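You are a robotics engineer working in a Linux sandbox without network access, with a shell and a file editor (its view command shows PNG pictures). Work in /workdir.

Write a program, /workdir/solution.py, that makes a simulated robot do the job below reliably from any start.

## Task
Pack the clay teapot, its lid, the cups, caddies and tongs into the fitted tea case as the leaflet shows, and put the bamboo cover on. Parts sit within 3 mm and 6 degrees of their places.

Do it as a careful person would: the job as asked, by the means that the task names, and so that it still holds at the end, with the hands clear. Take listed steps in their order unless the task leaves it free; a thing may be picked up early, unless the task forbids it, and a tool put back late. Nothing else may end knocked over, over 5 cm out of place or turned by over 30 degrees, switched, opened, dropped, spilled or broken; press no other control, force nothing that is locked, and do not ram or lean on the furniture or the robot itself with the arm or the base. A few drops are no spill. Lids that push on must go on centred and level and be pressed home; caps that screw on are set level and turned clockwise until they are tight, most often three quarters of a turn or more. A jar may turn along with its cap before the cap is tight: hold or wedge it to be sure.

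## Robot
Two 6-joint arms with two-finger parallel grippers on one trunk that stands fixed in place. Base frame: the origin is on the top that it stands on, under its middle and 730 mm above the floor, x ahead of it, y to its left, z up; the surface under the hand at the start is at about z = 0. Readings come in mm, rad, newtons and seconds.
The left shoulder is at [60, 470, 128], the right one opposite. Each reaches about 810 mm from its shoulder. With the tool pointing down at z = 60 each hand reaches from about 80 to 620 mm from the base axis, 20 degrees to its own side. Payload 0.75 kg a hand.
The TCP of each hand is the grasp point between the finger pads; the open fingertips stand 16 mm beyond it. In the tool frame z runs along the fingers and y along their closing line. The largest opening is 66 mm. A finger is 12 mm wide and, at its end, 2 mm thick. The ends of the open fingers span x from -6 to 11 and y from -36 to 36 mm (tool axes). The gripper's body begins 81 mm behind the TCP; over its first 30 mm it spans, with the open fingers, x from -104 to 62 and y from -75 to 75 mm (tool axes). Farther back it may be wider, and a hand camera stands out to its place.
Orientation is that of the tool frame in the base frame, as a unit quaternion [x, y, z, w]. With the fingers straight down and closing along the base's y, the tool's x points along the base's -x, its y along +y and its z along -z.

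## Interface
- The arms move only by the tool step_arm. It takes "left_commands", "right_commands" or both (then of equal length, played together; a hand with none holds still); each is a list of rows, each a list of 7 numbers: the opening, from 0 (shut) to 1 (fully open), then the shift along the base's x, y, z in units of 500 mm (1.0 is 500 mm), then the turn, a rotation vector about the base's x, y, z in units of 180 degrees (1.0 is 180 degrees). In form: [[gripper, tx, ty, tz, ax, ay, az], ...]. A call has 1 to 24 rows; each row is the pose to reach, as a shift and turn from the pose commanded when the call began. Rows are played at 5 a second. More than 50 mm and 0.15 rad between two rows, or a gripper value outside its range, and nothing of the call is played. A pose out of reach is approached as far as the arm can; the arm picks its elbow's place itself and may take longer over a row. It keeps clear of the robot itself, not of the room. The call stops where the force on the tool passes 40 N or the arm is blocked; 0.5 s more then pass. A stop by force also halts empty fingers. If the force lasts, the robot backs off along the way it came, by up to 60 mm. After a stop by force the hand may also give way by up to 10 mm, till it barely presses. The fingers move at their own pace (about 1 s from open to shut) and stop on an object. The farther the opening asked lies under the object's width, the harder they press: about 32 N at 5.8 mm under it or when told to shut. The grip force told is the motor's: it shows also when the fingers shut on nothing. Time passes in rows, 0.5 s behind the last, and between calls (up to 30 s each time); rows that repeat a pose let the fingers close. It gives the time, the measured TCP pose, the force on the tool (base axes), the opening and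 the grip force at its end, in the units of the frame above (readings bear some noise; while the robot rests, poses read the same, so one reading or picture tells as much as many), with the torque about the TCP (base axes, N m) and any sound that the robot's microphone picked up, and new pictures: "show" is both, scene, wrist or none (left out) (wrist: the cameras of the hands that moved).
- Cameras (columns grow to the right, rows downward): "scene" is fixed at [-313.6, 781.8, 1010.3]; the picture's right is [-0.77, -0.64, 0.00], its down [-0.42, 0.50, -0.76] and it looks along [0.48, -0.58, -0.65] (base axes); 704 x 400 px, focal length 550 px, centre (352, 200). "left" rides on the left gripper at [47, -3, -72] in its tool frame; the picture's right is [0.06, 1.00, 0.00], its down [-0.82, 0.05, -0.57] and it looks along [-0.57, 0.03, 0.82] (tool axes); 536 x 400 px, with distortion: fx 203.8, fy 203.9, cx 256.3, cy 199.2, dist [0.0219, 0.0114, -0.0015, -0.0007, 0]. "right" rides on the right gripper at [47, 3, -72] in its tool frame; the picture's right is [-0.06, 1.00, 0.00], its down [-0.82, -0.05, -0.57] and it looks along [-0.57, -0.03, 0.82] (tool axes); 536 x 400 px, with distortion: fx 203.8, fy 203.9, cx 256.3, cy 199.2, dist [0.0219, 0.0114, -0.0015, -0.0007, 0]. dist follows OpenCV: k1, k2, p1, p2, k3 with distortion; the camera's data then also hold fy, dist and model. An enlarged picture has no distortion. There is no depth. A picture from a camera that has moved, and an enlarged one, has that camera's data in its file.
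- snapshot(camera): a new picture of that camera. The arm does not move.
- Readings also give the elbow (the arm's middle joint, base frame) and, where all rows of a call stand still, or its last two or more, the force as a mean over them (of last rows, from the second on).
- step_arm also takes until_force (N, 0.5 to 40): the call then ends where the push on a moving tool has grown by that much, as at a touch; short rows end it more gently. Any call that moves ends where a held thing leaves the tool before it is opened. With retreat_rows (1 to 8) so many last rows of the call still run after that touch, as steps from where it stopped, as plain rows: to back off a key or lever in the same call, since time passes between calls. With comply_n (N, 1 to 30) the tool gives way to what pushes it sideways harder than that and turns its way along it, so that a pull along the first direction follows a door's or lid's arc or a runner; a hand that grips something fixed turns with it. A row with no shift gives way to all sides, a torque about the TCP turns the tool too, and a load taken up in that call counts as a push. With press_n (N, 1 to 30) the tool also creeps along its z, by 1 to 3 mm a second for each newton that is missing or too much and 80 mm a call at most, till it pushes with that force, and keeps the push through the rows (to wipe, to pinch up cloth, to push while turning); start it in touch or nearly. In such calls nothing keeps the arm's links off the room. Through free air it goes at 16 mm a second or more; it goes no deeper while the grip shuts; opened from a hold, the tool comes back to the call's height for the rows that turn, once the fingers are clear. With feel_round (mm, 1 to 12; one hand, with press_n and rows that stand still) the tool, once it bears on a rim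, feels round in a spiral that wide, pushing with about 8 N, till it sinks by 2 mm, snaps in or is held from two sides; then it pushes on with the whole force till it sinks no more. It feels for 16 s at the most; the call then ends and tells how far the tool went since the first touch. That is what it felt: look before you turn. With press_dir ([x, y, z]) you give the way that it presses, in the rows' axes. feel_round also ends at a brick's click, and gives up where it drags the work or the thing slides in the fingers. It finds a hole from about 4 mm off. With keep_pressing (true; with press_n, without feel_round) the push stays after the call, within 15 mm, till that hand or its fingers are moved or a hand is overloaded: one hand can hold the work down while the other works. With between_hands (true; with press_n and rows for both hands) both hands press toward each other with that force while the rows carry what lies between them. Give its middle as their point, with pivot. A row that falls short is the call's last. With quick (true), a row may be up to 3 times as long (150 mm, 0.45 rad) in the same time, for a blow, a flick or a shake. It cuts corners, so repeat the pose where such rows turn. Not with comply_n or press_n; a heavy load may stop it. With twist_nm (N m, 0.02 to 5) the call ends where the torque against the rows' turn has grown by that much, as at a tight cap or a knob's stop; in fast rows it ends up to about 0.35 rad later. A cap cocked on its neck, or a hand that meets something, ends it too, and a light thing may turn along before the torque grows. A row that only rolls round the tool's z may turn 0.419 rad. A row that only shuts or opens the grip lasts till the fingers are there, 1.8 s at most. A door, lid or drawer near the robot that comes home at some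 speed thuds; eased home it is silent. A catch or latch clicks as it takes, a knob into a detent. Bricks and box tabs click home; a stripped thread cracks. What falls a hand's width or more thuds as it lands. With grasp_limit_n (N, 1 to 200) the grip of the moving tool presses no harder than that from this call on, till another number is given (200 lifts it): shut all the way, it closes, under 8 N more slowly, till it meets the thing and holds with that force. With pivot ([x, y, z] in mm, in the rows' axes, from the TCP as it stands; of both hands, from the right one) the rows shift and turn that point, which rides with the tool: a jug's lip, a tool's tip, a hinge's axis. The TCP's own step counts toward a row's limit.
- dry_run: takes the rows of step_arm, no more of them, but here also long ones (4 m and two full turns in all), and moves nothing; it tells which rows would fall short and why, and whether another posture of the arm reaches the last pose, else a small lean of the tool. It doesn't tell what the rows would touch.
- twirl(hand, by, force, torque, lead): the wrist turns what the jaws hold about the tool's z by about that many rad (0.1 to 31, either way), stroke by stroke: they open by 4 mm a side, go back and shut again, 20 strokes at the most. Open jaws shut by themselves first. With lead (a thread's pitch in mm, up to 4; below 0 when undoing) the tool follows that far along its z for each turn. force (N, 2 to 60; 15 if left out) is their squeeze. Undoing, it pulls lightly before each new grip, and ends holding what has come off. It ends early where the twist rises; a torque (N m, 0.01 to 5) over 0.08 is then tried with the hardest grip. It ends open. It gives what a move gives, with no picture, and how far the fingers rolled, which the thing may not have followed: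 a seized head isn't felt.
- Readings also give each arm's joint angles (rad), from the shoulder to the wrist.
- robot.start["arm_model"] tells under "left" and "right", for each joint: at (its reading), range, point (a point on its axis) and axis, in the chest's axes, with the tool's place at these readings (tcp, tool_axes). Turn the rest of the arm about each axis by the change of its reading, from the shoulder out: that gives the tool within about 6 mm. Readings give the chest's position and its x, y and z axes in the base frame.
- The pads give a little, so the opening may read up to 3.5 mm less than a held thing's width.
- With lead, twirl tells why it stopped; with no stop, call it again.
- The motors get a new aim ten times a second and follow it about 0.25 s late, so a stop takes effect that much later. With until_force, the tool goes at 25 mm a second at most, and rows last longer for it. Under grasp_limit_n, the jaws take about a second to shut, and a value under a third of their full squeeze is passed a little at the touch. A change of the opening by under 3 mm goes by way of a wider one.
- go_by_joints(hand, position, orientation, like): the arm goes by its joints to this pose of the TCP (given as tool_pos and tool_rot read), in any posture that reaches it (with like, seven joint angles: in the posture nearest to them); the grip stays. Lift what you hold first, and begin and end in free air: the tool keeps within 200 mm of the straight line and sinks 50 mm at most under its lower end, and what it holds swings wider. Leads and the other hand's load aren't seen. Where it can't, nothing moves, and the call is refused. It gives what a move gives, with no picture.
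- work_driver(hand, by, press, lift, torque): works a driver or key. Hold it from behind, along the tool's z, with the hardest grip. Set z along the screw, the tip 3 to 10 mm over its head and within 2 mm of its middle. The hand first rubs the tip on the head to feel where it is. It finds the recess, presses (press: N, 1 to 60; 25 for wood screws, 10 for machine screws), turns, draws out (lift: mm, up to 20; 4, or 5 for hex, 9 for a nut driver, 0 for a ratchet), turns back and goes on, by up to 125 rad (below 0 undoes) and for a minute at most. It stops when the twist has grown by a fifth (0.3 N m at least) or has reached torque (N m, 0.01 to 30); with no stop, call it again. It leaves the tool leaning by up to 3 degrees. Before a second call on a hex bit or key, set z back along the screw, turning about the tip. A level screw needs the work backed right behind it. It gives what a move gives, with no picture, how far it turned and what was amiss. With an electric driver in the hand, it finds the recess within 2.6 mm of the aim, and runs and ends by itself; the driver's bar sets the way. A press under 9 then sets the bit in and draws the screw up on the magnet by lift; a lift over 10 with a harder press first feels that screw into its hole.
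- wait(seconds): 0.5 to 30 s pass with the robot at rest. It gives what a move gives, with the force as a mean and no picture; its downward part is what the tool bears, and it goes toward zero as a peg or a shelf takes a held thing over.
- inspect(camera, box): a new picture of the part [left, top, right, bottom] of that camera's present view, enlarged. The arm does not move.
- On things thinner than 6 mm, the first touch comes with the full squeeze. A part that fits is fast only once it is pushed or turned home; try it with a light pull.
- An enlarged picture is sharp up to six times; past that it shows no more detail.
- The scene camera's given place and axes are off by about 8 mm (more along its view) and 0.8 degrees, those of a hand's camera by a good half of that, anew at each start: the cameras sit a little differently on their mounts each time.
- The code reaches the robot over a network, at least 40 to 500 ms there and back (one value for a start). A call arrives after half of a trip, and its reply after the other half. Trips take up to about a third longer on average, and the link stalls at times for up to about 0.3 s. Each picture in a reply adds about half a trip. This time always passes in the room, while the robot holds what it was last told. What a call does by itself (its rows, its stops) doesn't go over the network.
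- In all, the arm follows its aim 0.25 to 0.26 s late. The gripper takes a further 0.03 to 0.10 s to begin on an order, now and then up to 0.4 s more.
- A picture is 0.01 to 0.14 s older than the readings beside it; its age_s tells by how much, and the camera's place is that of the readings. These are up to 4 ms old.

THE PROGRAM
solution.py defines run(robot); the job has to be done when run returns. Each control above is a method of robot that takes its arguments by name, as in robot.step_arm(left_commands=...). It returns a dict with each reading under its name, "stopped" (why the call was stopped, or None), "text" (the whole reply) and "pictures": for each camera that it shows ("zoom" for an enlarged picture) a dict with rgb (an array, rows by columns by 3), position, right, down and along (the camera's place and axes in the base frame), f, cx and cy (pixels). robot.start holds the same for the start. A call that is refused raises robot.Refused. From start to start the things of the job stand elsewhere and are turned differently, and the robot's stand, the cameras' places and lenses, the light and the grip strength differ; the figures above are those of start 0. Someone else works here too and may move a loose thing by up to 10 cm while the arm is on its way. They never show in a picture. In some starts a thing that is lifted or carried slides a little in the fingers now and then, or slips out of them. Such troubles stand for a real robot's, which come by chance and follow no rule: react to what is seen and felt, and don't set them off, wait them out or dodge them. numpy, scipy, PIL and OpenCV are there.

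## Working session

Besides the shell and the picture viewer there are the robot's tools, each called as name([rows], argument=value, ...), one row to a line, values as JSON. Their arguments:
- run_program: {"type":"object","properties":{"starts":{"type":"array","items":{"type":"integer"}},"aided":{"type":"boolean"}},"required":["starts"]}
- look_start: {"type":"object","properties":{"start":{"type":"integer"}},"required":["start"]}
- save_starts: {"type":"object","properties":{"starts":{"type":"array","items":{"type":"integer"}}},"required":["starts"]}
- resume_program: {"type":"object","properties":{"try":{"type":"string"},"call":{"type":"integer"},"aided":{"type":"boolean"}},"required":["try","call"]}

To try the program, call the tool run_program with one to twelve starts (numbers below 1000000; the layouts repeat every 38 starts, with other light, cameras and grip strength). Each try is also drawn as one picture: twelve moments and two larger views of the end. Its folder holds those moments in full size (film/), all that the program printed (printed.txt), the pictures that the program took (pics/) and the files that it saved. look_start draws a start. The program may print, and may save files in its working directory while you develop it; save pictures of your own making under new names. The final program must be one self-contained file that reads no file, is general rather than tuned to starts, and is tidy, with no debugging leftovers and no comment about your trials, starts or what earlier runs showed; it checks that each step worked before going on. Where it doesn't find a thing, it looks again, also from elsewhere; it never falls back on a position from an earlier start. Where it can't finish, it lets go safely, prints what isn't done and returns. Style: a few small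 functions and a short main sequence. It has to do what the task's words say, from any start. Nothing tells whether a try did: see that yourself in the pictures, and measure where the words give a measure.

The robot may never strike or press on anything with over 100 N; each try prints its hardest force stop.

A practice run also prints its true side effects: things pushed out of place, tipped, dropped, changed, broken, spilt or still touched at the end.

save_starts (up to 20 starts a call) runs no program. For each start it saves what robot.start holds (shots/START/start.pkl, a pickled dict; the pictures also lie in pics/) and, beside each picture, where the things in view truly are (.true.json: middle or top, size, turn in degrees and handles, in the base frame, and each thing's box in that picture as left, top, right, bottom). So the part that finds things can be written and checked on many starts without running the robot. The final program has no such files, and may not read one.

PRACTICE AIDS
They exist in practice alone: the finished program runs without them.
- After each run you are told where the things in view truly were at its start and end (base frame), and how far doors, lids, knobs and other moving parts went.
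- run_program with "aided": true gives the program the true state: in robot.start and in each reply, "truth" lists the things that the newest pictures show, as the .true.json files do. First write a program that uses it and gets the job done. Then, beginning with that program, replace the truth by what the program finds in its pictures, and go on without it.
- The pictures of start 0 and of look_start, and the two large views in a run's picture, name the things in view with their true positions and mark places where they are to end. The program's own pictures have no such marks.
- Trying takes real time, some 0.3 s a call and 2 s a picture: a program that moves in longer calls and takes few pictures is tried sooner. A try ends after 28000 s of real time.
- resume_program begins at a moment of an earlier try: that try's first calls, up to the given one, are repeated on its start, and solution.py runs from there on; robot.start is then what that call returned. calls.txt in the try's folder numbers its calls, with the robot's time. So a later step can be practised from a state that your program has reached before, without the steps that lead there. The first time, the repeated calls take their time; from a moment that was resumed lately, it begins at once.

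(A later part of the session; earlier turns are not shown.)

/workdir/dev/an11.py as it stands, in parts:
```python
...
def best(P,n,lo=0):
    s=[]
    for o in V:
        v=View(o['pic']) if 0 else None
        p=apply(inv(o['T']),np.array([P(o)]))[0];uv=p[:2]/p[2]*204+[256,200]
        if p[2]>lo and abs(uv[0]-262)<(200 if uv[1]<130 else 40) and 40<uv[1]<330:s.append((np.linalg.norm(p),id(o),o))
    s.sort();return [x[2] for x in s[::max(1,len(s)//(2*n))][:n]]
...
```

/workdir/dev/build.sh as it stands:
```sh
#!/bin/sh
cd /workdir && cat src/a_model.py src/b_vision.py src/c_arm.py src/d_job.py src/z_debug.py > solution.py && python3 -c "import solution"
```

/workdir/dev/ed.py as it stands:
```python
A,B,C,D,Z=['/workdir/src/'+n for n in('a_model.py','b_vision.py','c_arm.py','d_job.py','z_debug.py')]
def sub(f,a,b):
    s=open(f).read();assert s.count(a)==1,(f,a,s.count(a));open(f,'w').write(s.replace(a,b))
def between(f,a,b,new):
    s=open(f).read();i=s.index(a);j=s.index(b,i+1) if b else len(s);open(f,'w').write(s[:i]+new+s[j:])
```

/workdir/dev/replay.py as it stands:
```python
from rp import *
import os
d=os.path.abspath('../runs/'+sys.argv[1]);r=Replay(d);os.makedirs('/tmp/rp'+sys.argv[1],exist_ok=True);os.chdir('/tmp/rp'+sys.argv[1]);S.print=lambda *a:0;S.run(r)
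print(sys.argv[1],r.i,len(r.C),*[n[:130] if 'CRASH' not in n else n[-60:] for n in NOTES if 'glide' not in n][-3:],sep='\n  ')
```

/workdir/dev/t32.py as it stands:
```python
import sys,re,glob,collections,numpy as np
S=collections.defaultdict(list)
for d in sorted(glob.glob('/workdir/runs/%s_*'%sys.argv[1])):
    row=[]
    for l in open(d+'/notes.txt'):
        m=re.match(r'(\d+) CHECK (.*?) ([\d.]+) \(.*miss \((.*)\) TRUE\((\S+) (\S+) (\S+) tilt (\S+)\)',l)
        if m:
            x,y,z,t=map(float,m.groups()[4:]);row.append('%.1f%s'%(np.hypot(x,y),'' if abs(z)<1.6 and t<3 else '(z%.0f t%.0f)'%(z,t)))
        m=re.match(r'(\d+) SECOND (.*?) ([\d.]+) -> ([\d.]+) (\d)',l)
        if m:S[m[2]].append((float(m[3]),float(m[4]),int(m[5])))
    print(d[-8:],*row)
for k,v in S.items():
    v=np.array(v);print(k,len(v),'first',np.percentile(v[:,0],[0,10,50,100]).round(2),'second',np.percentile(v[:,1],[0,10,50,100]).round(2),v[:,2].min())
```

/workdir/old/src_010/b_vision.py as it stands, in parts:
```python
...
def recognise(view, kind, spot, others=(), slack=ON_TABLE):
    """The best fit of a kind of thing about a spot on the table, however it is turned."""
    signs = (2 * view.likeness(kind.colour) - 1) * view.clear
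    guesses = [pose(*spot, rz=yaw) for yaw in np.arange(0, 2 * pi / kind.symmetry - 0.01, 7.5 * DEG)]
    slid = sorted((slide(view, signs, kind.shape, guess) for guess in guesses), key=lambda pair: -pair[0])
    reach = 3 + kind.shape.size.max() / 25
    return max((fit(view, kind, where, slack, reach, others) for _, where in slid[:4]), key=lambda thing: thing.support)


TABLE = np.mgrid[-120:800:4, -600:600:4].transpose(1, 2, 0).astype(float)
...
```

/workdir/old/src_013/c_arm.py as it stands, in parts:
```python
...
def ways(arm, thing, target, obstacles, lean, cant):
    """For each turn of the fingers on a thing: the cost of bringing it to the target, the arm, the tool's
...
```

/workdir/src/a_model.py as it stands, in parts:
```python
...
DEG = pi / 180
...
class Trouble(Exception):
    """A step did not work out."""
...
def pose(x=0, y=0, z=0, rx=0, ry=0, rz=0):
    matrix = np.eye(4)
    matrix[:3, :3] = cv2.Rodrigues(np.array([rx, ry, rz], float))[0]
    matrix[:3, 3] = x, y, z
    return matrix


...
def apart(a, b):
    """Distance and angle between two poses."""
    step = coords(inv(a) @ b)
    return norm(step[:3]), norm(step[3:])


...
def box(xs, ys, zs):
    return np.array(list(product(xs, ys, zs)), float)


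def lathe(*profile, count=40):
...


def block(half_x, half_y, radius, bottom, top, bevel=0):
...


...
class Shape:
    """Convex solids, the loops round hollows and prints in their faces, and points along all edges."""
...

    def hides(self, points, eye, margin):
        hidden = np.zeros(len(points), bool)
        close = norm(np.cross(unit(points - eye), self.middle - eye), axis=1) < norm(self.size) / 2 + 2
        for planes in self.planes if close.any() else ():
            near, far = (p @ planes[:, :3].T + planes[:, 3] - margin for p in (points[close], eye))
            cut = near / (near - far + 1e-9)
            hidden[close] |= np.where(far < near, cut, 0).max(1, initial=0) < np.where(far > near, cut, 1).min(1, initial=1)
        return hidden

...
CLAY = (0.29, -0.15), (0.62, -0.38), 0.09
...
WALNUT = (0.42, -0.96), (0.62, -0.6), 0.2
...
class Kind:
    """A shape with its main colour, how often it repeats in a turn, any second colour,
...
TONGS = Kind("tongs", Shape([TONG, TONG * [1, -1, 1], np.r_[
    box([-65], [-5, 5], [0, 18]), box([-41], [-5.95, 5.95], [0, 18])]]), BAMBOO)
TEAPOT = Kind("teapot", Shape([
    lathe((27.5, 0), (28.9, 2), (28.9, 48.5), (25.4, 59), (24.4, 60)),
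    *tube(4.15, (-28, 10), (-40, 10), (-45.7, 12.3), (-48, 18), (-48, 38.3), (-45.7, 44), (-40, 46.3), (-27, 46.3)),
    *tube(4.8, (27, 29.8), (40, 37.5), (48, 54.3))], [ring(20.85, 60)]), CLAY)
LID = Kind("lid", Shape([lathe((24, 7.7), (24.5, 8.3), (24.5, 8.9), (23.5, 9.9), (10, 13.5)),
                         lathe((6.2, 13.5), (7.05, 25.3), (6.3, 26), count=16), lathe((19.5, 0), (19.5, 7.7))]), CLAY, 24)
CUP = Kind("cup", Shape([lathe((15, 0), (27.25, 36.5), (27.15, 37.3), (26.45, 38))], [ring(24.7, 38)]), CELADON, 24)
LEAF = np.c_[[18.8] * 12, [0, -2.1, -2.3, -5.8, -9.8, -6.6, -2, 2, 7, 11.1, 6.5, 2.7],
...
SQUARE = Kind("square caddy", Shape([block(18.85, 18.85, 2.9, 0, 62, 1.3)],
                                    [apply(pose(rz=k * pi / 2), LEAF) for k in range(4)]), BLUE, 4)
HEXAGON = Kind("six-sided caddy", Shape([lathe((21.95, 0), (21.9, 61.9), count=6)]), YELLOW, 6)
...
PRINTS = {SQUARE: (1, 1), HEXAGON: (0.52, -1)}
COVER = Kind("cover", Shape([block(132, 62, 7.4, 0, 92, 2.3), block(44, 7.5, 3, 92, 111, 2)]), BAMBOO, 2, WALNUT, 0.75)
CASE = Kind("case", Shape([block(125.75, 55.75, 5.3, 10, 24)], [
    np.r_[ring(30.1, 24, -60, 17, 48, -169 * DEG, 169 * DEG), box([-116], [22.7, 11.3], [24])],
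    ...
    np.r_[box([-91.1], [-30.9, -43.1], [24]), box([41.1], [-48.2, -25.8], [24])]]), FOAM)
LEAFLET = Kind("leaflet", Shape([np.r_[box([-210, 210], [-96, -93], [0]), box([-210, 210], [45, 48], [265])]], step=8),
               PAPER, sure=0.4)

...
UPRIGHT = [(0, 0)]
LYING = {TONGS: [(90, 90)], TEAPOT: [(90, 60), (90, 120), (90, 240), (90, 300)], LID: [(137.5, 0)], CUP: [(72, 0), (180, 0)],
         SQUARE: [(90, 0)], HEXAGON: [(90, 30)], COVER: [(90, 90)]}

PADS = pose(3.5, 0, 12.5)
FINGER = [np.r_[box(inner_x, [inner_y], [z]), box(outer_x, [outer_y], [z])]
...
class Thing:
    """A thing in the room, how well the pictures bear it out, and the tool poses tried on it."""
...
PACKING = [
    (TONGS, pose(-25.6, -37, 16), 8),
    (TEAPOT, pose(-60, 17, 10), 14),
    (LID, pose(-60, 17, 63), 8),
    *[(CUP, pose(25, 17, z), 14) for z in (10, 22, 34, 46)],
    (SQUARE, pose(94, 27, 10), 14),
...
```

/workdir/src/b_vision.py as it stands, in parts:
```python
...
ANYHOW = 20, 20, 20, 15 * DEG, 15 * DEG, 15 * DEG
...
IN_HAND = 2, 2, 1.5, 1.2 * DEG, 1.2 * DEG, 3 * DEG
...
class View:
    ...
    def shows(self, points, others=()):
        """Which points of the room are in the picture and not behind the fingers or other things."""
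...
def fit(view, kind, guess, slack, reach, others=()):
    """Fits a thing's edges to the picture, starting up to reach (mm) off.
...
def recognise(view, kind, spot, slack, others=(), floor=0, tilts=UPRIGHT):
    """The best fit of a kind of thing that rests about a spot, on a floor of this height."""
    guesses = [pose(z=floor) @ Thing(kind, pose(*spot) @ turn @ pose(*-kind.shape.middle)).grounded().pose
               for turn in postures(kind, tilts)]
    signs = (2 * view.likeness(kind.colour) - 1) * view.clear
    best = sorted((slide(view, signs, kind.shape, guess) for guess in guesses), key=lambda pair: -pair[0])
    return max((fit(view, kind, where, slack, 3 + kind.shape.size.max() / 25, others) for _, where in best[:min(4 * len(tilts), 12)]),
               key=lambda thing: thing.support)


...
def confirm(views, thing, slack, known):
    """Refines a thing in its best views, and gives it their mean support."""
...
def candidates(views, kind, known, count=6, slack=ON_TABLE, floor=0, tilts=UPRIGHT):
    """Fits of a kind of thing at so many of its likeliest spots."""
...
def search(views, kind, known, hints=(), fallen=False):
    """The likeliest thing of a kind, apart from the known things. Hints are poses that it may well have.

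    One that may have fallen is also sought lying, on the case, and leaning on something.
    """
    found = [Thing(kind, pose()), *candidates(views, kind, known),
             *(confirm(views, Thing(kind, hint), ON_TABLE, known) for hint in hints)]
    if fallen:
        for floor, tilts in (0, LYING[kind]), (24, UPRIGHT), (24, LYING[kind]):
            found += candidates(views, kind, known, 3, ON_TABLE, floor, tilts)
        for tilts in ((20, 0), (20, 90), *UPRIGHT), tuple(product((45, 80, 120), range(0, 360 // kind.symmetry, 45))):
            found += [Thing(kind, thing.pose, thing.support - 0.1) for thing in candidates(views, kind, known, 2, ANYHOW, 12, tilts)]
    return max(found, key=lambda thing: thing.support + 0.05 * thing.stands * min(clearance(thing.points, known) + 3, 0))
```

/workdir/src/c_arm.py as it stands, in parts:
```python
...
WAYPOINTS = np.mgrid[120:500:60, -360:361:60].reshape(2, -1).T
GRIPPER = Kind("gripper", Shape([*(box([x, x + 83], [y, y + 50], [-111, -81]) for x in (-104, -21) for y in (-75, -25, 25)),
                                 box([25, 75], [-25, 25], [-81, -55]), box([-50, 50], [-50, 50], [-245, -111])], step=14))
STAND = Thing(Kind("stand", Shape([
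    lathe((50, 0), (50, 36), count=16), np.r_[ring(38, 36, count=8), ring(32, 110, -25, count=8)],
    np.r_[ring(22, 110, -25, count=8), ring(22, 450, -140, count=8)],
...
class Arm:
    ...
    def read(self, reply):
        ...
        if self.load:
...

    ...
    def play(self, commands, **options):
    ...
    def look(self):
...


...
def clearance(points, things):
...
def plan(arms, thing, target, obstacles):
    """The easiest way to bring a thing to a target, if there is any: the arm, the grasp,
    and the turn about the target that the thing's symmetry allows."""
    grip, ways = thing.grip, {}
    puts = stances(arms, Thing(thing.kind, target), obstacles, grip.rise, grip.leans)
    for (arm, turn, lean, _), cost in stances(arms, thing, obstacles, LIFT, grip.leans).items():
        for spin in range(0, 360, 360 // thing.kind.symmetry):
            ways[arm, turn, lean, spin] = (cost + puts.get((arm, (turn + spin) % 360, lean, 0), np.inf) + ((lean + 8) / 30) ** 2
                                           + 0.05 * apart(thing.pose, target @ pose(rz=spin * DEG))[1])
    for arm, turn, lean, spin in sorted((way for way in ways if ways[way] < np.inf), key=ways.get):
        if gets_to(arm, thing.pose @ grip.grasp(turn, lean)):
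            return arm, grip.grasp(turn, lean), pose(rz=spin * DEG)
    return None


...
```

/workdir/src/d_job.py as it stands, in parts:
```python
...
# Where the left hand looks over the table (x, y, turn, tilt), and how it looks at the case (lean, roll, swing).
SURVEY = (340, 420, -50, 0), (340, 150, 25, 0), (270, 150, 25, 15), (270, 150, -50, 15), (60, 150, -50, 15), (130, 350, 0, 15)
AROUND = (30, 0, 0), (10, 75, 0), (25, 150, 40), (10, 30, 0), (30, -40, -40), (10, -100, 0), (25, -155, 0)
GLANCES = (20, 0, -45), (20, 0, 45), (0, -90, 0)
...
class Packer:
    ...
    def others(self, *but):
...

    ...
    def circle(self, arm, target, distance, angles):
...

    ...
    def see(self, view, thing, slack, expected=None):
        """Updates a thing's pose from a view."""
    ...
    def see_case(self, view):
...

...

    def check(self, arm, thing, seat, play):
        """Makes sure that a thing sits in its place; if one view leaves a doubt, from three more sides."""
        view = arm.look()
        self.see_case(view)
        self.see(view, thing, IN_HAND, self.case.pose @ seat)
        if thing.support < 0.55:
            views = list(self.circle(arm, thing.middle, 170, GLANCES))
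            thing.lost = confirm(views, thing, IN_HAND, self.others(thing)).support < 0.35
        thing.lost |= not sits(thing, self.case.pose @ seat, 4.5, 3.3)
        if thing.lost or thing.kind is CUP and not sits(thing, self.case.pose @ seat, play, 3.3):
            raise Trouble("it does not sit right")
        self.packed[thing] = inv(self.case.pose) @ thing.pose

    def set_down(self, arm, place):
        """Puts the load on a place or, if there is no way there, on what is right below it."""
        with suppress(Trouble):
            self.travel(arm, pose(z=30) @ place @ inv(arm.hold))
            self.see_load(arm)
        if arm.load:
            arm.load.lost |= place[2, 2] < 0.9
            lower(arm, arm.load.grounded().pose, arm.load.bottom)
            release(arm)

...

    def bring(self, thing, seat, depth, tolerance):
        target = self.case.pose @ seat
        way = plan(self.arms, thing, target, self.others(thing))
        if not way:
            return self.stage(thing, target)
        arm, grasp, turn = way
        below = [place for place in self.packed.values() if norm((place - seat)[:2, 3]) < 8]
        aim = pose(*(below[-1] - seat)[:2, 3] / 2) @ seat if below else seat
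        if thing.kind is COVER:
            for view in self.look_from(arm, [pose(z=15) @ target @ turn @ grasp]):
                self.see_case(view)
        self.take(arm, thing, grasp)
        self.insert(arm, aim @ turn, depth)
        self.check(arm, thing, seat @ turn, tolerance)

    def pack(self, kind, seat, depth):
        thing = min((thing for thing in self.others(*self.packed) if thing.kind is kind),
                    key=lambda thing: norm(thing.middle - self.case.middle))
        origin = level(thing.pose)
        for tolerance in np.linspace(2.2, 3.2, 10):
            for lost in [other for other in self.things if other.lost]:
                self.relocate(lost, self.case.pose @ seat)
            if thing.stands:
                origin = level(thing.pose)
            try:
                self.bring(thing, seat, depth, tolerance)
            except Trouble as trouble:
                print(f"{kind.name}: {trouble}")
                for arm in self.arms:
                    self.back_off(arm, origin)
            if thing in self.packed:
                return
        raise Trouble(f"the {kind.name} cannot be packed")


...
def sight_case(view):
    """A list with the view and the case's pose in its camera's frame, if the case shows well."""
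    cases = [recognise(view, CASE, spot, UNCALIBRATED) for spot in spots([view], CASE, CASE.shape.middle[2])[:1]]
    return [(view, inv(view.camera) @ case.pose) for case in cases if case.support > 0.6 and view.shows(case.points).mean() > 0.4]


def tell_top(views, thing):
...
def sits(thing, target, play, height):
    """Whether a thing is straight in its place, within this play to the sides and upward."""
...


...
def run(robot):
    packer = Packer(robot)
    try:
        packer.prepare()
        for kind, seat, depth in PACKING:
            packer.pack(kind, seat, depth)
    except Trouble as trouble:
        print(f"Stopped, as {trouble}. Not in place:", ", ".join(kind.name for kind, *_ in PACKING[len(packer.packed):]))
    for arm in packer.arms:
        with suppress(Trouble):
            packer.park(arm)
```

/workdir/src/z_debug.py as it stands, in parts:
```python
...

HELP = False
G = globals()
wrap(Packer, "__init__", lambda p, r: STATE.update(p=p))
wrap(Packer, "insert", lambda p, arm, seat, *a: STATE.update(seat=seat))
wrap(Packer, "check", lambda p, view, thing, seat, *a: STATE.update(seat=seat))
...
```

```bash
cd /workdir/dev && python3 - <<'E'
from ed import *
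sub(A,'''            hidden[close] |= np.where(far < near, cut, 0).max(1, initial=0) < np.where(far > near, cut, 1).min(1, initial=1)
''','''            entry, leave = np.where(far < near, cut, 0), np.where(far > near, cut, 1)
            hidden[close] |= entry.max(1, initial=0) < leave.min(1, initial=1)
''')
sub(A,'''    def hides(self, points, eye, margin):
''','''    def hides(self, points, eye, margin):
        """Which points the shape, grown by a margin, hides from the eye."""
''')
sub(A,'''LEAFLET = Kind("leaflet", Shape([np.r_[box([-210, 210], [-96, -93], [0]), box([-210, 210], [45, 48], [265])]], step=8),
               PAPER, sure=0.4)''','''LEAFLET = Kind("leaflet", Shape([
    np.r_[box([-210, 210], [-96, -93], [0]), box([-210, 210], [45, 48], [265])]], step=8), PAPER, sure=0.4)''')
sub(A,'''COVER = Kind("cover", Shape([block(132, 62, 7.4, 0, 92, 2.3), block(44, 7.5, 3, 92, 111, 2)]), BAMBOO, 2, WALNUT, 0.75)''',
'''COVER = Kind("cover", Shape([block(132, 62, 7.4, 0, 92, 2.3), block(44, 7.5, 3, 92, 111, 2)]),
             BAMBOO, 2, trim=WALNUT, sure=0.75)''')
sub(A,'''LID = Kind("lid", Shape([lathe((24, 7.7), (24.5, 8.3), (24.5, 8.9), (23.5, 9.9), (10, 13.5)),
                         lathe((6.2, 13.5), (7.05, 25.3), (6.3, 26), count=16), lathe((19.5, 0), (19.5, 7.7))]), CLAY, 24)''',
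'''LID = Kind("lid", Shape([lathe((24, 7.7), (24.5, 8.3), (24.5, 8.9), (23.5, 9.9), (10, 13.5)),
                         lathe((6.2, 13.5), (7.05, 25.3), (6.3, 26), count=16),
                         lathe((19.5, 0), (19.5, 7.7))]), CLAY, 24)''')
between(A,"LYING = {","PADS =",'''LYING = {TONGS: [(90, 90)], TEAPOT: [(90, 60), (90, 120), (90, 240), (90, 300)], LID: [(137.5, 0)],
         CUP: [(72, 0), (180, 0)], SQUARE: [(90, 0)], HEXAGON: [(90, 30)], COVER: [(90, 90)]}

''')
sub(B,'''    return max((fit(view, kind, where, slack, 3 + kind.shape.size.max() / 25, others) for _, where in best[:min(4 * len(tilts), 12)]),
               key=lambda thing: thing.support)
''','''    reach = 3 + kind.shape.size.max() / 25
    fits = [fit(view, kind, where, slack, reach, others) for _, where in best[:min(4 * len(tilts), 12)]]
    return max(fits, key=lambda thing: thing.support)
''')
between(B,'''            found += [Thing(kind, thing.pose, thing.support - 0.1)''',None,'''            leaning = candidates(views, kind, known, 2, ANYHOW, 12, tilts)
            found += [Thing(kind, thing.pose, thing.support - 0.1) for thing in leaning]
    overlaps = {thing: max(-3 - clearance(thing.points, known), 0) * thing.stands for thing in found}
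    return max(found, key=lambda thing: thing.support - 0.05 * overlaps[thing])
''')
between(C,'GRIPPER = Kind','STAND =','''GRIPPER = Kind("gripper", Shape([
    *(box([x, x + 83], [y, y + 50], [-111, -81]) for x in (-104, -21) for y in (-75, -25, 25)),
    box([25, 75], [-25, 25], [-81, -55]), box([-50, 50], [-50, 50], [-245, -111])], step=14))
''')
sub(C,'''            ways[arm, turn, lean, spin] = (cost + puts.get((arm, (turn + spin) % 360, lean, 0), np.inf) + ((lean + 8) / 30) ** 2
                                           + 0.05 * apart(thing.pose, target @ pose(rz=spin * DEG))[1])
''','''            put = puts.get((arm, (turn + spin) % 360, lean, 0), np.inf)
            twist = apart(thing.pose, target @ pose(rz=spin * DEG))[1]
            ways[arm, turn, lean, spin] = cost + put + ((lean + 8) / 30) ** 2 + 0.05 * twist
''')
between(D,"SURVEY =","AROUND =",'''SURVEY = ((340, 420, -50, 0), (340, 150, 25, 0), (270, 150, 25, 15),
          (270, 150, -50, 15), (60, 150, -50, 15), (130, 350, 0, 15))
''')
sub(D,'''    return [(view, inv(view.camera) @ case.pose) for case in cases if case.support > 0.6 and view.shows(case.points).mean() > 0.4]
''','''    return [(view, inv(view.camera) @ case.pose) for case in cases
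            if case.support > 0.6 and view.shows(case.points).mean() > 0.4]
''')
between(D,"    def check(self","    def set_down",'''    def check(self, arm, thing, seat, play):
        """Makes sure that a thing sits in its place; if one view leaves a doubt, from three more sides.

        A snug hollow centres its part, but the cups have room and must keep within the play.
        """
        view = arm.look()
        self.see_case(view)
        target = self.case.pose @ seat
        self.see(view, thing, IN_HAND, target)
        if thing.support < 0.55:
            views = list(self.circle(arm, thing.middle, 170, GLANCES))
            thing.lost = confirm(views, thing, IN_HAND, self.others(thing)).support < 0.35
        thing.lost |= not sits(thing, target, 4.5, 5.5 if thing.kind is LID else 3.3)
        if thing.lost or thing.kind is CUP and not sits(thing, target, play, 3.3):
            raise Trouble("it does not sit right")
        self.packed[thing] = inv(self.case.pose) @ thing.pose
        print(f"The {thing.kind.name} is in place, seen {norm((thing.pose - target)[:2, 3]):.1f} mm off.")

''')
s=open(D).read().replace("tolerance","play");open(D,'w').write(s)
sub(D,'''        print(f"Stopped, as {trouble}. Not in place:", ", ".join(kind.name for kind, *_ in PACKING[len(packer.packed):]))
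''','''        left = [kind.name for kind, _, _ in PACKING[len(packer.packed):]]
        print(f"Stopped, as {trouble}. Not in place: {', '.join(left)}.")
''')
sub(D,'''print(f"{kind.name}: {trouble}")''','''print(f"Setback with the {kind.name}: {trouble}.")''')
sub(Z,"HELP = False\n","HELP = False\nimport builtins\nprint = lambda *a: None if 'is in place' in str(a[0]) else builtins.print(*a)\n")
E
./build.sh; cd ..; awk 'length>120 {print FILENAME":"FNR": "length}' src/[a-d]*.py; cd dev; OMP_NUM_THREADS=1 timeout 550 python3 replay.py 016_start135
```

```text
Traceback (most recent call last):
  File "/workdir/dev/replay.py", line 4, in <module>
    print(sys.argv[1],r.i,len(r.C),*[n[:130] if 'CRASH' not in n else n[-60:] for n in NOTES if 'glide' not in n][-3:],sep='\n  ')
    ~~~~~^^^^^^^^^^^^^^^^^^^^^^^^^^^^^^^^^^^^^^^^^^^^^^^^^^^^^^^^^^^^^^^^^^^^^^^^^^^^^^^^^^^^^^^^^^^^^^^^^^^^^^^^^^^^^^^^^^^^^^^^^
TypeError: <lambda>() got an unexpected keyword argument 'sep'
```

```bash
cd /workdir/dev && python3 - <<'E'
from ed import *
sub(Z,"print = lambda *a: None if 'is in place' in str(a[0]) else builtins.print(*a)","print = lambda *a, **k: None if a and 'is in place' in str(a[0]) else builtins.print(*a, **k)")
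E
./build.sh; grep -c . /tmp/rp016_start135/notes.txt; grep "CRASH\|TROUBLE" /tmp/rp016_start135/notes.txt; tail -2 /tmp/rp016_start135/notes.txt
```

```text
310
358 CRASH Traceback (most recent call last):
AssertionError: (359, 'snapshot', 'step_arm')
```

```bash
tail -28 /tmp/rp016_start135/notes.txt | grep -v "^  *[~^]" | cut -c1-140 | head -24
```

```text
  File "/workdir/solution.py", line 1086, in pack
    self.bring(thing, seat, depth, play)
  File "/workdir/solution.py", line 1072, in bring
    self.take(arm, thing, grasp)
  File "/workdir/solution.py", line 974, in take
    self.travel(arm, thing.pose @ grasp @ pose(z=-STANDOFF))
  File "/workdir/solution.py", line 866, in travel
    arm.follow(route(arm, goal, [*self.others(arm.load), Thing(GRIPPER, self.partner(arm).tool)]))
  File "/workdir/solution.py", line 662, in follow
    self.play(commands[1:])
  File "/workdir/solution.py", line 643, in play
    reply = self.call("step_arm", **self.rows(batch), **options)
  File "/workdir/solution.py", line 617, in call
    return getattr(self.robot, control)(**arguments)
  File "/workdir/solution.py", line 1206, in call
    reply = getattr(self.r, name)(**kw)
  File "/workdir/dev/rp.py", line 37, in call
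    n,k,r=s.C[s.i];s.i+=1;assert n==name,(s.i,n,name)
AssertionError: (359, 'snapshot', 'step_arm')
```

run_program(starts=[140,141,142,143,144,145,146,147,148,149,150,151], aided=true)

```text
start 140: the program ran to its end; ended at 600 s after 479 calls; force stops 0; side effects: none; picture: runs/017_start140/film.png
truly, at the start (base frame, mm): fitted tea case middle [275.0, 2.0, 12.0], turned -86.0 degrees; bamboo tongs middle [413.0, 13.0, 9.0], turned -113.0 degrees; clay teapot middle [83.0, 298.0, 30.0], turned 67.0 degrees; clay lid middle [120.0, 18.0, 13.0], turned -121.0 degrees; celadon cup middle [120.0, -224.0, 19.0], turned 101.0 degrees; celadon cup middle [79.0, -321.0, 19.0], turned -35.0 degrees; celadon cup middle [202.0, 213.0, 19.0], turned 92.0 degrees; celadon cup middle [259.0, -199.0, 19.0], turned 19.0 degrees; square caddy middle [339.0, -274.0, 31.0], turned -70.0 degrees; six-sided caddy middle [318.0, -412.0, 31.0], turned -70.0 degrees; bamboo cover middle [490.0, 318.0, 56.0], turned -157.0 degrees; leaflet middle [584.0, -67.0, 133.0], turned -91.0 degrees
truly, at the end (base frame, mm): fitted tea case middle [275.0, 2.0, 12.0], turned -86.0 degrees; bamboo cover middle [275.0, 1.0, 66.0], turned 93.0 degrees
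Setback with the cup: it does not sit right.
479 calls 1732 s 226 cpu 1 troubles

start 141: the program ran to its end; ended at 730 s after 569 calls; force stops 0; side effects: none; picture: runs/017_start141/film.png
truly, at the start (base frame, mm): fitted tea case middle [261.0, -38.0, 12.0], turned -71.0 degrees; bamboo tongs middle [466.0, -17.0, 9.0], turned 85.0 degrees; clay lid middle [309.0, 177.0, 13.0], turned 83.0 degrees; celadon cup middle [180.0, -280.0, 19.0], turned -90.0 degrees; celadon cup middle [316.0, -445.0, 19.0], turned -136.0 degrees; celadon cup middle [384.0, -284.0, 19.0], turned -73.0 degrees; celadon cup middle [219.0, -376.0, 19.0], turned 139.0 degrees; square caddy middle [408.0, 4.0, 31.0], turned -121.0 degrees; six-sided caddy middle [413.0, -159.0, 31.0], turned -109.0 degrees; bamboo cover middle [524.0, 296.0, 56.0], turned -30.0 degrees; leaflet middle [622.0, -201.0, 133.0], turned -86.0 degrees
truly, at the end (base frame, mm): fitted tea case middle [261.0, -38.0, 12.0], turned -71.0 degrees; bamboo cover middle [262.0, -38.0, 66.0], turned -71.0 degrees
Setback with the tongs: it does not go in.
Setback with the cup: no cup in the expected place.
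569 calls 1845 s 262 cpu 2 troubles

start 142: the program ran to its end; ended at 1034 s after 532 calls; force stops 0; side effects: none; picture: runs/017_start142/film.png
truly, at the start (base frame, mm): fitted tea case middle [143.0, -11.0, 12.0], turned 95.0 degrees; bamboo tongs middle [438.0, -196.0, 9.0], turned -94.0 degrees; clay teapot middle [151.0, 263.0, 30.0], turned 139.0 degrees; clay lid middle [344.0, -76.0, 13.0], turned -103.0 degrees; celadon cup middle [182.0, -373.0, 19.0], turned 106.0 degrees; celadon cup middle [415.0, -317.0, 19.0], turned -173.0 degrees; celadon cup middle [11.0, -188.0, 19.0], turned -3.0 degrees; celadon cup middle [359.0, -208.0, 19.0], turned 29.0 degrees; square caddy middle [365.0, 20.0, 31.0], turned -171.0 degrees; six-sided caddy middle [261.0, -28.0, 31.0], turned 56.0 degrees; bamboo cover middle [388.0, 302.0, 56.0], turned -27.0 degrees; leaflet middle [583.0, -54.0, 133.0], turned -92.0 degrees
truly, at the end (base frame, mm): fitted tea case middle [143.0, -11.0, 12.0], turned 95.0 degrees; bamboo cover middle [144.0, -10.0, 66.0], turned -85.0 degrees
Setback with the tongs: no tongs in the expected place.
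532 calls 2153 s 346 cpu 1 troubles

start 143: the program ran to its end; ended at 633 s after 444 calls; force stops 0; side effects: none; picture: runs/017_start143/film.png
truly, at the start (base frame, mm): fitted tea case middle [320.0, -23.0, 12.0], turned -95.0 degrees; bamboo tongs middle [455.0, 83.0, 9.0], turned -120.0 degrees; clay teapot middle [246.0, 344.0, 30.0], turned 161.0 degrees; clay lid middle [346.0, 197.0, 13.0], turned -59.0 degrees; celadon cup middle [185.0, -246.0, 19.0], turned -65.0 degrees; celadon cup middle [488.0, -97.0, 19.0], turned -93.0 degrees; celadon cup middle [149.0, 63.0, 19.0], turned -103.0 degrees; celadon cup middle [381.0, -317.0, 19.0], turned -145.0 degrees; square caddy middle [487.0, -186.0, 31.0], turned 169.0 degrees; six-sided caddy middle [280.0, -328.0, 31.0], turned -48.0 degrees; bamboo cover middle [563.0, 336.0, 56.0], turned -79.0 degrees; leaflet middle [641.0, -172.0, 133.0], turned -91.0 degrees
truly, at the end (base frame, mm): fitted tea case middle [320.0, -23.0, 12.0], turned -95.0 degrees; bamboo cover middle [319.0, -24.0, 66.0], turned -96.0 degrees
Setback with the cup: no cup in the expected place.
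444 calls 1698 s 234 cpu 1 troubles

start 144: the program ran to its end; ended at 602 s after 431 calls; force stops 0; side effects: none; picture: runs/017_start144/film.png
truly, at the start (base frame, mm): fitted tea case middle [250.0, -5.0, 12.0], turned 4.0 degrees; bamboo tongs middle [477.0, -28.0, 9.0], turned -97.0 degrees; clay teapot middle [40.0, 181.0, 30.0], turned -51.0 degrees; clay lid middle [262.0, 418.0, 13.0], turned -69.0 degrees; celadon cup middle [425.0, -231.0, 19.0], turned 38.0 degrees; celadon cup middle [170.0, -232.0, 19.0], turned 107.0 degrees; celadon cup middle [269.0, 222.0, 19.0], turned -136.0 degrees; celadon cup middle [317.0, -336.0, 19.0], turned -149.0 degrees; square caddy middle [342.0, -221.0, 31.0], turned -160.0 degrees; six-sided caddy middle [172.0, -328.0, 31.0], turned -27.0 degrees; bamboo cover middle [561.0, 324.0, 56.0], turned 122.0 degrees; leaflet middle [628.0, -67.0, 133.0], turned -96.0 degrees
truly, at the end (base frame, mm): fitted tea case middle [250.0, -5.0, 12.0], turned 4.0 degrees; bamboo cover middle [250.0, -4.0, 66.0], turned -176.0 degrees
431 calls 1601 s 215 cpu 0 troubles

start 145: the program ran to its end; ended at 594 s after 425 calls; force stops 0; side effects: none; picture: runs/017_start145/film.png
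truly, at the start (base frame, mm): fitted tea case middle [289.0, 116.0, 12.0], turned -96.0 degrees; bamboo tongs middle [424.0, 62.0, 9.0], turned 110.0 degrees; clay teapot middle [218.0, 375.0, 30.0], turned -94.0 degrees; clay lid middle [154.0, 96.0, 13.0], turned 144.0 degrees; celadon cup middle [125.0, 8.0, 19.0], turned -14.0 degrees; celadon cup middle [272.0, -163.0, 19.0], turned 119.0 degrees; celadon cup middle [183.0, -109.0, 19.0], turned -170.0 degrees; celadon cup middle [165.0, -265.0, 19.0], turned 128.0 degrees; square caddy middle [354.0, -307.0, 31.0], turned 28.0 degrees; six-sided caddy middle [462.0, -166.0, 31.0], turned 165.0 degrees; bamboo cover middle [496.0, 408.0, 56.0], turned -99.0 degrees; leaflet middle [646.0, -12.0, 133.0], turned -90.0 degrees
truly, at the end (base frame, mm): fitted tea case middle [289.0, 116.0, 12.0], turned -96.0 degrees; bamboo cover middle [289.0, 115.0, 66.0], turned -96.0 degrees
425 calls 1666 s 218 cpu 0 troubles

start 146: the program ran to its end; ended at 666 s after 461 calls; force stops 0; side effects: none; picture: runs/017_start146/film.png
truly, at the start (base frame, mm): fitted tea case middle [196.0, 43.0, 12.0], turned -82.0 degrees; bamboo tongs middle [363.0, 75.0, 9.0], turned 80.0 degrees; clay teapot middle [174.0, 332.0, 30.0], turned -44.0 degrees; clay lid middle [110.0, 223.0, 13.0], turned 4.0 degrees; celadon cup middle [106.0, -337.0, 19.0], turned -152.0 degrees; celadon cup middle [52.0, -147.0, 19.0], turned 8.0 degrees; celadon cup middle [336.0, -150.0, 19.0], turned 86.0 degrees; celadon cup middle [185.0, -154.0, 19.0], turned 35.0 degrees; square caddy middle [375.0, -68.0, 31.0], turned -48.0 degrees; six-sided caddy middle [84.0, -252.0, 31.0], turned -6.0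 degrees; bamboo cover middle [416.0, 382.0, 56.0], turned -22.0 degrees; leaflet middle [540.0, -90.0, 133.0], turned -89.0 degrees
truly, at the end (base frame, mm): fitted tea case middle [196.0, 43.0, 12.0], turned -82.0 degrees; bamboo cover middle [196.0, 42.0, 66.0], turned -82.0 degrees
Setback with the cup: no cup in the expected place.
461 calls 1747 s 240 cpu 1 troubles

start 147: the program ran to its end; ended at 619 s after 474 calls; force stops 0; side effects: none; picture: runs/017_start147/film.png
truly, at the start (base frame, mm): fitted tea case middle [278.0, 100.0, 12.0], turned -91.0 degrees; bamboo tongs middle [386.0, 44.0, 9.0], turned 76.0 degrees; clay teapot middle [288.0, 345.0, 30.0], turned -102.0 degrees; clay lid middle [89.0, 40.0, 13.0], turned 79.0 degrees; celadon cup middle [120.0, -170.0, 19.0], turned -7.0 degrees; celadon cup middle [164.0, -261.0, 19.0], turned -124.0 degrees; celadon cup middle [266.0, -340.0, 19.0], turned 153.0 degrees; celadon cup middle [424.0, -121.0, 19.0], turned 83.0 degrees; square caddy middle [134.0, -29.0, 31.0], turned 106.0 degrees; six-sided caddy middle [316.0, -205.0, 31.0], turned 117.0 degrees; bamboo cover middle [538.0, 344.0, 56.0], turned 162.0 degrees; leaflet middle [622.0, -103.0, 133.0], turned -91.0 degrees
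truly, at the end (base frame, mm): fitted tea case middle [278.0, 100.0, 12.0], turned -91.0 degrees; bamboo cover middle [279.0, 99.0, 66.0], turned 88.0 degrees
Setback with the cup: it does not sit right.
474 calls 1746 s 227 cpu 1 troubles

start 148: the program ran to its end; ended at 1041 s after 668 calls; force stops 7, the hardest at 44 N; side effects: none; picture: runs/017_start148/film.png
truly, at the start (base frame, mm): fitted tea case middle [309.0, -83.0, 12.0], turned -93.0 degrees; bamboo tongs middle [142.0, -138.0, 9.0], turned -125.0 degrees; clay teapot middle [196.0, 287.0, 30.0], turned 148.0 degrees; clay lid middle [346.0, 170.0, 13.0], turned -24.0 degrees; celadon cup middle [200.0, 149.0, 19.0], turned 62.0 degrees; celadon cup middle [241.0, -325.0, 19.0], turned 79.0 degrees; celadon cup middle [296.0, -446.0, 19.0], turned 22.0 degrees; celadon cup middle [105.0, -270.0, 19.0], turned -36.0 degrees; square caddy middle [159.0, 4.0, 31.0], turned -160.0 degrees; six-sided caddy middle [504.0, -348.0, 31.0], turned 74.0 degrees; bamboo cover middle [563.0, 228.0, 56.0], turned -176.0 degrees; leaflet middle [646.0, -153.0, 133.0], turned -88.0 degrees
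truly, at the end (base frame, mm): fitted tea case middle [309.0, -83.0, 12.0], turned -93.0 degrees; bamboo tongs middle [273.0, -56.0, 25.0], turned -93.0 degrees; clay teapot middle [328.0, -23.0, 40.0], turned -92.0 degrees; clay lid middle [329.0, -24.0, 76.0], turned -21.0 degrees; celadon cup middle [325.0, -108.0, 41.0], turned 64.0 degrees; celadon cup middle [324.0, -109.0, 29.0], turned 72.0 degrees; celadon cup middle [325.0, -110.0, 65.0], turned 25.0 degrees; celadon cup middle [325.0, -109.0, 53.0], turned -44.0 degrees; square caddy middle [331.0, -179.0, 41.0], turned 178.0 degrees; six-sided caddy middle [279.0, -175.0, 41.0], turned 88.0 degrees; bamboo cover middle [569.0, 146.0, 62.0], turned -177.0 degrees
Setback with the six-sided caddy: the fingers do not hold it.
Setback with the six-sided caddy: it lies the other way round.
Setback with the six-sided caddy: it lies the other way round.
Setback with the cover: the fingers do not hold it.
Setback with the cover: stopped in row 13 (left hand): the force on the tool passed its limit at 43 N (the readings are from after the stop); the commanded pose is now the measured one.
Setback with the cover: stopped in row 16 (left hand): the force on the tool passed its limit at 40 N (the readings are from after the stop); the commanded pose is now the measured one.
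Setback with the cover: stopped in row 7 (left hand): the force on the tool passed its limit at 40 N (the readings are from after the stop); the commanded pose is now the measured one.
Setback with the cover: no cover in the expected place.
Setback with the cover: stopped in row 17 (left hand): the force on the tool passed its limit at 44 N (the readings are from after the stop); the commanded pose is now the measured one.
Setback with the cover: stopped in row 1 (left hand): the force on the tool passed its limit at 42 N (the readings are from after the stop); the commanded pose is now the measured one.
Setback with the cover: stopped in row 15 (left hand): the force on the tool passed its limit at 40 N (the readings are from after the stop); the commanded pose is now the measured one.
Setback with the cover: stopped in row 8 (left hand): the force on the tool passed its limit at 40 N (the readings are from after the stop); the commanded pose is now the measured one.
Setback with the cover: no cover in the expected place.
GAVE UP cover
Stopped, as the cover cannot be packed. Not in place: cover.
668 calls 2165 s 335 cpu 15 troubles

start 149: the program ran to its end; ended at 566 s after 427 calls; force stops 0; side effects: none; picture: runs/017_start149/film.png
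truly, at the start (base frame, mm): fitted tea case middle [265.0, 0.0, 12.0], turned -90.0 degrees; bamboo tongs middle [404.0, 14.0, 9.0], turned 144.0 degrees; clay teapot middle [246.0, 237.0, 30.0], turned -166.0 degrees; clay lid middle [125.0, 84.0, 13.0], turned -178.0 degrees; celadon cup middle [286.0, -223.0, 19.0], turned 160.0 degrees; celadon cup middle [106.0, -43.0, 19.0], turned -80.0 degrees; celadon cup middle [329.0, -335.0, 19.0], turned 106.0 degrees; celadon cup middle [67.0, -292.0, 19.0], turned 96.0 degrees; square caddy middle [400.0, -140.0, 31.0], turned -25.0 degrees; six-sided caddy middle [426.0, -213.0, 31.0], turned -11.0 degrees; bamboo cover middle [458.0, 306.0, 56.0], turned -103.0 degrees; leaflet middle [576.0, -188.0, 133.0], turned -91.0 degrees
truly, at the end (base frame, mm): fitted tea case middle [265.0, 0.0, 12.0], turned -90.0 degrees; bamboo cover middle [265.0, 1.0, 66.0], turned -90.0 degrees
427 calls 1622 s 215 cpu 0 troubles

start 150: the program ran to its end; ended at 684 s after 424 calls; force stops 0; side effects: none; picture: runs/017_start150/film.png
truly, at the start (base frame, mm): fitted tea case middle [300.0, -64.0, 12.0], turned -89.0 degrees; bamboo tongs middle [451.0, -2.0, 9.0], turned -47.0 degrees; clay teapot middle [107.0, 236.0, 30.0], turned -141.0 degrees; clay lid middle [124.0, 75.0, 13.0], turned -104.0 degrees; celadon cup middle [61.0, -92.0, 19.0], turned 160.0 degrees; celadon cup middle [239.0, -259.0, 19.0], turned -143.0 degrees; celadon cup middle [449.0, -175.0, 19.0], turned -37.0 degrees; celadon cup middle [450.0, -386.0, 19.0], turned 106.0 degrees; square caddy middle [175.0, -105.0, 31.0], turned 85.0 degrees; six-sided caddy middle [393.0, -300.0, 31.0], turned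 -12.0 degrees; bamboo cover middle [465.0, 243.0, 56.0], turned -171.0 degrees; leaflet middle [633.0, -87.0, 133.0], turned -90.0 degrees
truly, at the end (base frame, mm): fitted tea case middle [300.0, -64.0, 12.0], turned -89.0 degrees; bamboo cover middle [301.0, -65.0, 66.0], turned 92.0 degrees
424 calls 1719 s 218 cpu 0 troubles

start 151: the program ran to its end; ended at 697 s after 444 calls; force stops 0; side effects: none; picture: runs/017_start151/film.png
truly, at the start (base frame, mm): fitted tea case middle [306.0, -98.0, 12.0], turned -94.0 degrees; bamboo tongs middle [494.0, -144.0, 9.0], turned -75.0 degrees; clay teapot middle [153.0, 156.0, 30.0], turned -97.0 degrees; clay lid middle [454.0, -15.0, 13.0], turned -155.0 degrees; celadon cup middle [159.0, -354.0, 19.0], turned -5.0 degrees; celadon cup middle [292.0, -307.0, 19.0], turned 115.0 degrees; celadon cup middle [179.0, -109.0, 19.0], turned -56.0 degrees; celadon cup middle [488.0, -318.0, 19.0], turned -94.0 degrees; square caddy middle [116.0, -218.0, 31.0], turned -179.0 degrees; six-sided caddy middle [420.0, -91.0, 31.0], turned -14.0 degrees; bamboo cover middle [396.0, 227.0, 56.0], turned 167.0 degrees; leaflet middle [640.0, -202.0, 133.0], turned -89.0 degrees
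truly, at the end (base frame, mm): fitted tea case middle [306.0, -98.0, 12.0], turned -94.0 degrees; bamboo cover middle [305.0, -99.0, 66.0], turned 86.0 degrees
Setback with the tongs: no tongs in the expected place.
444 calls 1791 s 256 cpu 1 troubles
```

```bash
cd /workdir/dev; python3 t32.py 017 | cut -c1-220; grep -h "TROUBLE\|FOUND\|PLAN\|SETDOWN\|see cover\|shut" ../runs/017_start148/notes.txt | awk '$1>470' | cut -c1-150 | head -70
```

```text
start140 1.0 2.1 0.2 0.7 0.4 1.3 1.3 0.7 1.9 0.9 1.0
start141 0.9 1.7 0.9 0.9 1.1 0.9 0.2 0.9 1.1 0.9
start142 1.7 1.5 2.6 1.6 1.6 0.6 1.6 1.7 0.3 1.4
start143 0.7 2.1 0.4 1.9 1.8 1.9 2.9 1.9 1.9 1.4
start144 2.1 0.8 1.8 1.7 1.9 0.8 0.8 1.0 0.6 1.0
start145 0.4 2.0 0.8 0.7 1.6 0.5 0.7 1.2 0.5 1.0
start146 0.3 1.9 2.0 0.7 0.7 0.9 1.6 1.8 1.3 1.0
start147 2.0 1.3 0.3 0.6 0.5 2.6 2.9 2.6 2.0 1.4 1.4
start148 0.6 0.9 0.1 0.7 0.9 0.3 1.2 0.7 2.0
start149 0.6 1.4 1.4 1.0 0.0 1.0 1.0 1.4 0.0 1.0
start150 1.7 1.7 0.3 0.8 0.8 0.7 0.5 1.5 1.4 1.4
start151 0.9 0.4 1.3 0.9 1.3 1.1 0.2 1.4 1.8 1.4
square caddy 12 first [0.34 0.38 0.46 0.53] second [0.43 0.45 0.48 0.69] 3.0
teapot 1 first [0.42 0.42 0.42 0.42] second [0.48 0.48 0.48 0.48] 3.0
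lid 2 first [0.4  0.41 0.46 0.53] second [0.41 0.43 0.5  0.59] 3.0
cup 4 first [0.52 0.52 0.53 0.55] second [0.6  0.6  0.6  0.63] 3.0
473 PLAN six-sided caddy right lean -10.00 [ 0.31  0.31  1.74 -0.15  0.97  0.91] [ 0.97  0.07  2.05 -0.11  0.87  0.56]
483   shut 37.20
507 PLAN cover left lean -40.00 [-0.6   0.41  1.56  0.66  0.72 -1.07] [-1.02  0.54  1.31 -0.55  0.77  0.89]
515  see cover 0.93 (-0.1 -0.2 0.2 | -0.5 -0.3 -0.0)
517  see cover 0.89 (-0.3 1.1 0.3 | 0.1 0.1 0.2)
519  see cover 0.84 (0.8 -0.4 -0.6 | -0.3 0.1 -0.2)
521   shut 15.60
524 TROUBLE the fingers do not hold it ['insert', 'travel', 'follow', 'play']
537 FOUND cover 0.98 [564. 117.  62.] tilt 89 TRUE [564. 118.  62.] 90
537 PLAN cover
550 TROUBLE stopped in row 13 (left hand): the force on the tool passed its limit at 43 N (the readings are from after the stop); the commanded pose i
550 PLAN cover
562 TROUBLE stopped in row 16 (left hand): the force on the tool passed its limit at 40 N (the readings are from after the stop); the commanded pose i
562 PLAN cover
575 TROUBLE stopped in row 7 (left hand): the force on the tool passed its limit at 40 N (the readings are from after the stop); the commanded pose is
575 PLAN cover
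588  see cover 0.00 (0.0 0.0 0.0 | 0.0 0.0 0.0)
588 TROUBLE no cover in the expected place ['bring', 'stage', 'take', 'see']
600 FOUND cover 0.93 [570. 128.  61.] tilt 89 TRUE [568. 129.  62.] 90
600 PLAN cover
611 TROUBLE stopped in row 17 (left hand): the force on the tool passed its limit at 44 N (the readings are from after the stop); the commanded pose i
611 PLAN cover
624 TROUBLE stopped in row 1 (left hand): the force on the tool passed its limit at 42 N (the readings are from after the stop); the commanded pose is
624 PLAN cover
636 TROUBLE stopped in row 15 (left hand): the force on the tool passed its limit at 40 N (the readings are from after the stop); the commanded pose i
636 PLAN cover
649 TROUBLE stopped in row 8 (left hand): the force on the tool passed its limit at 40 N (the readings are from after the stop); the commanded pose is
649 PLAN cover
662  see cover 0.00 (0.0 0.0 0.0 | -0.0 -0.0 -0.0)
662 TROUBLE no cover in the expected place ['bring', 'stage', 'take', 'see']
665 TROUBLE the cover cannot be packed ['run', 'run', 'lenient_pack', 'pack']
```

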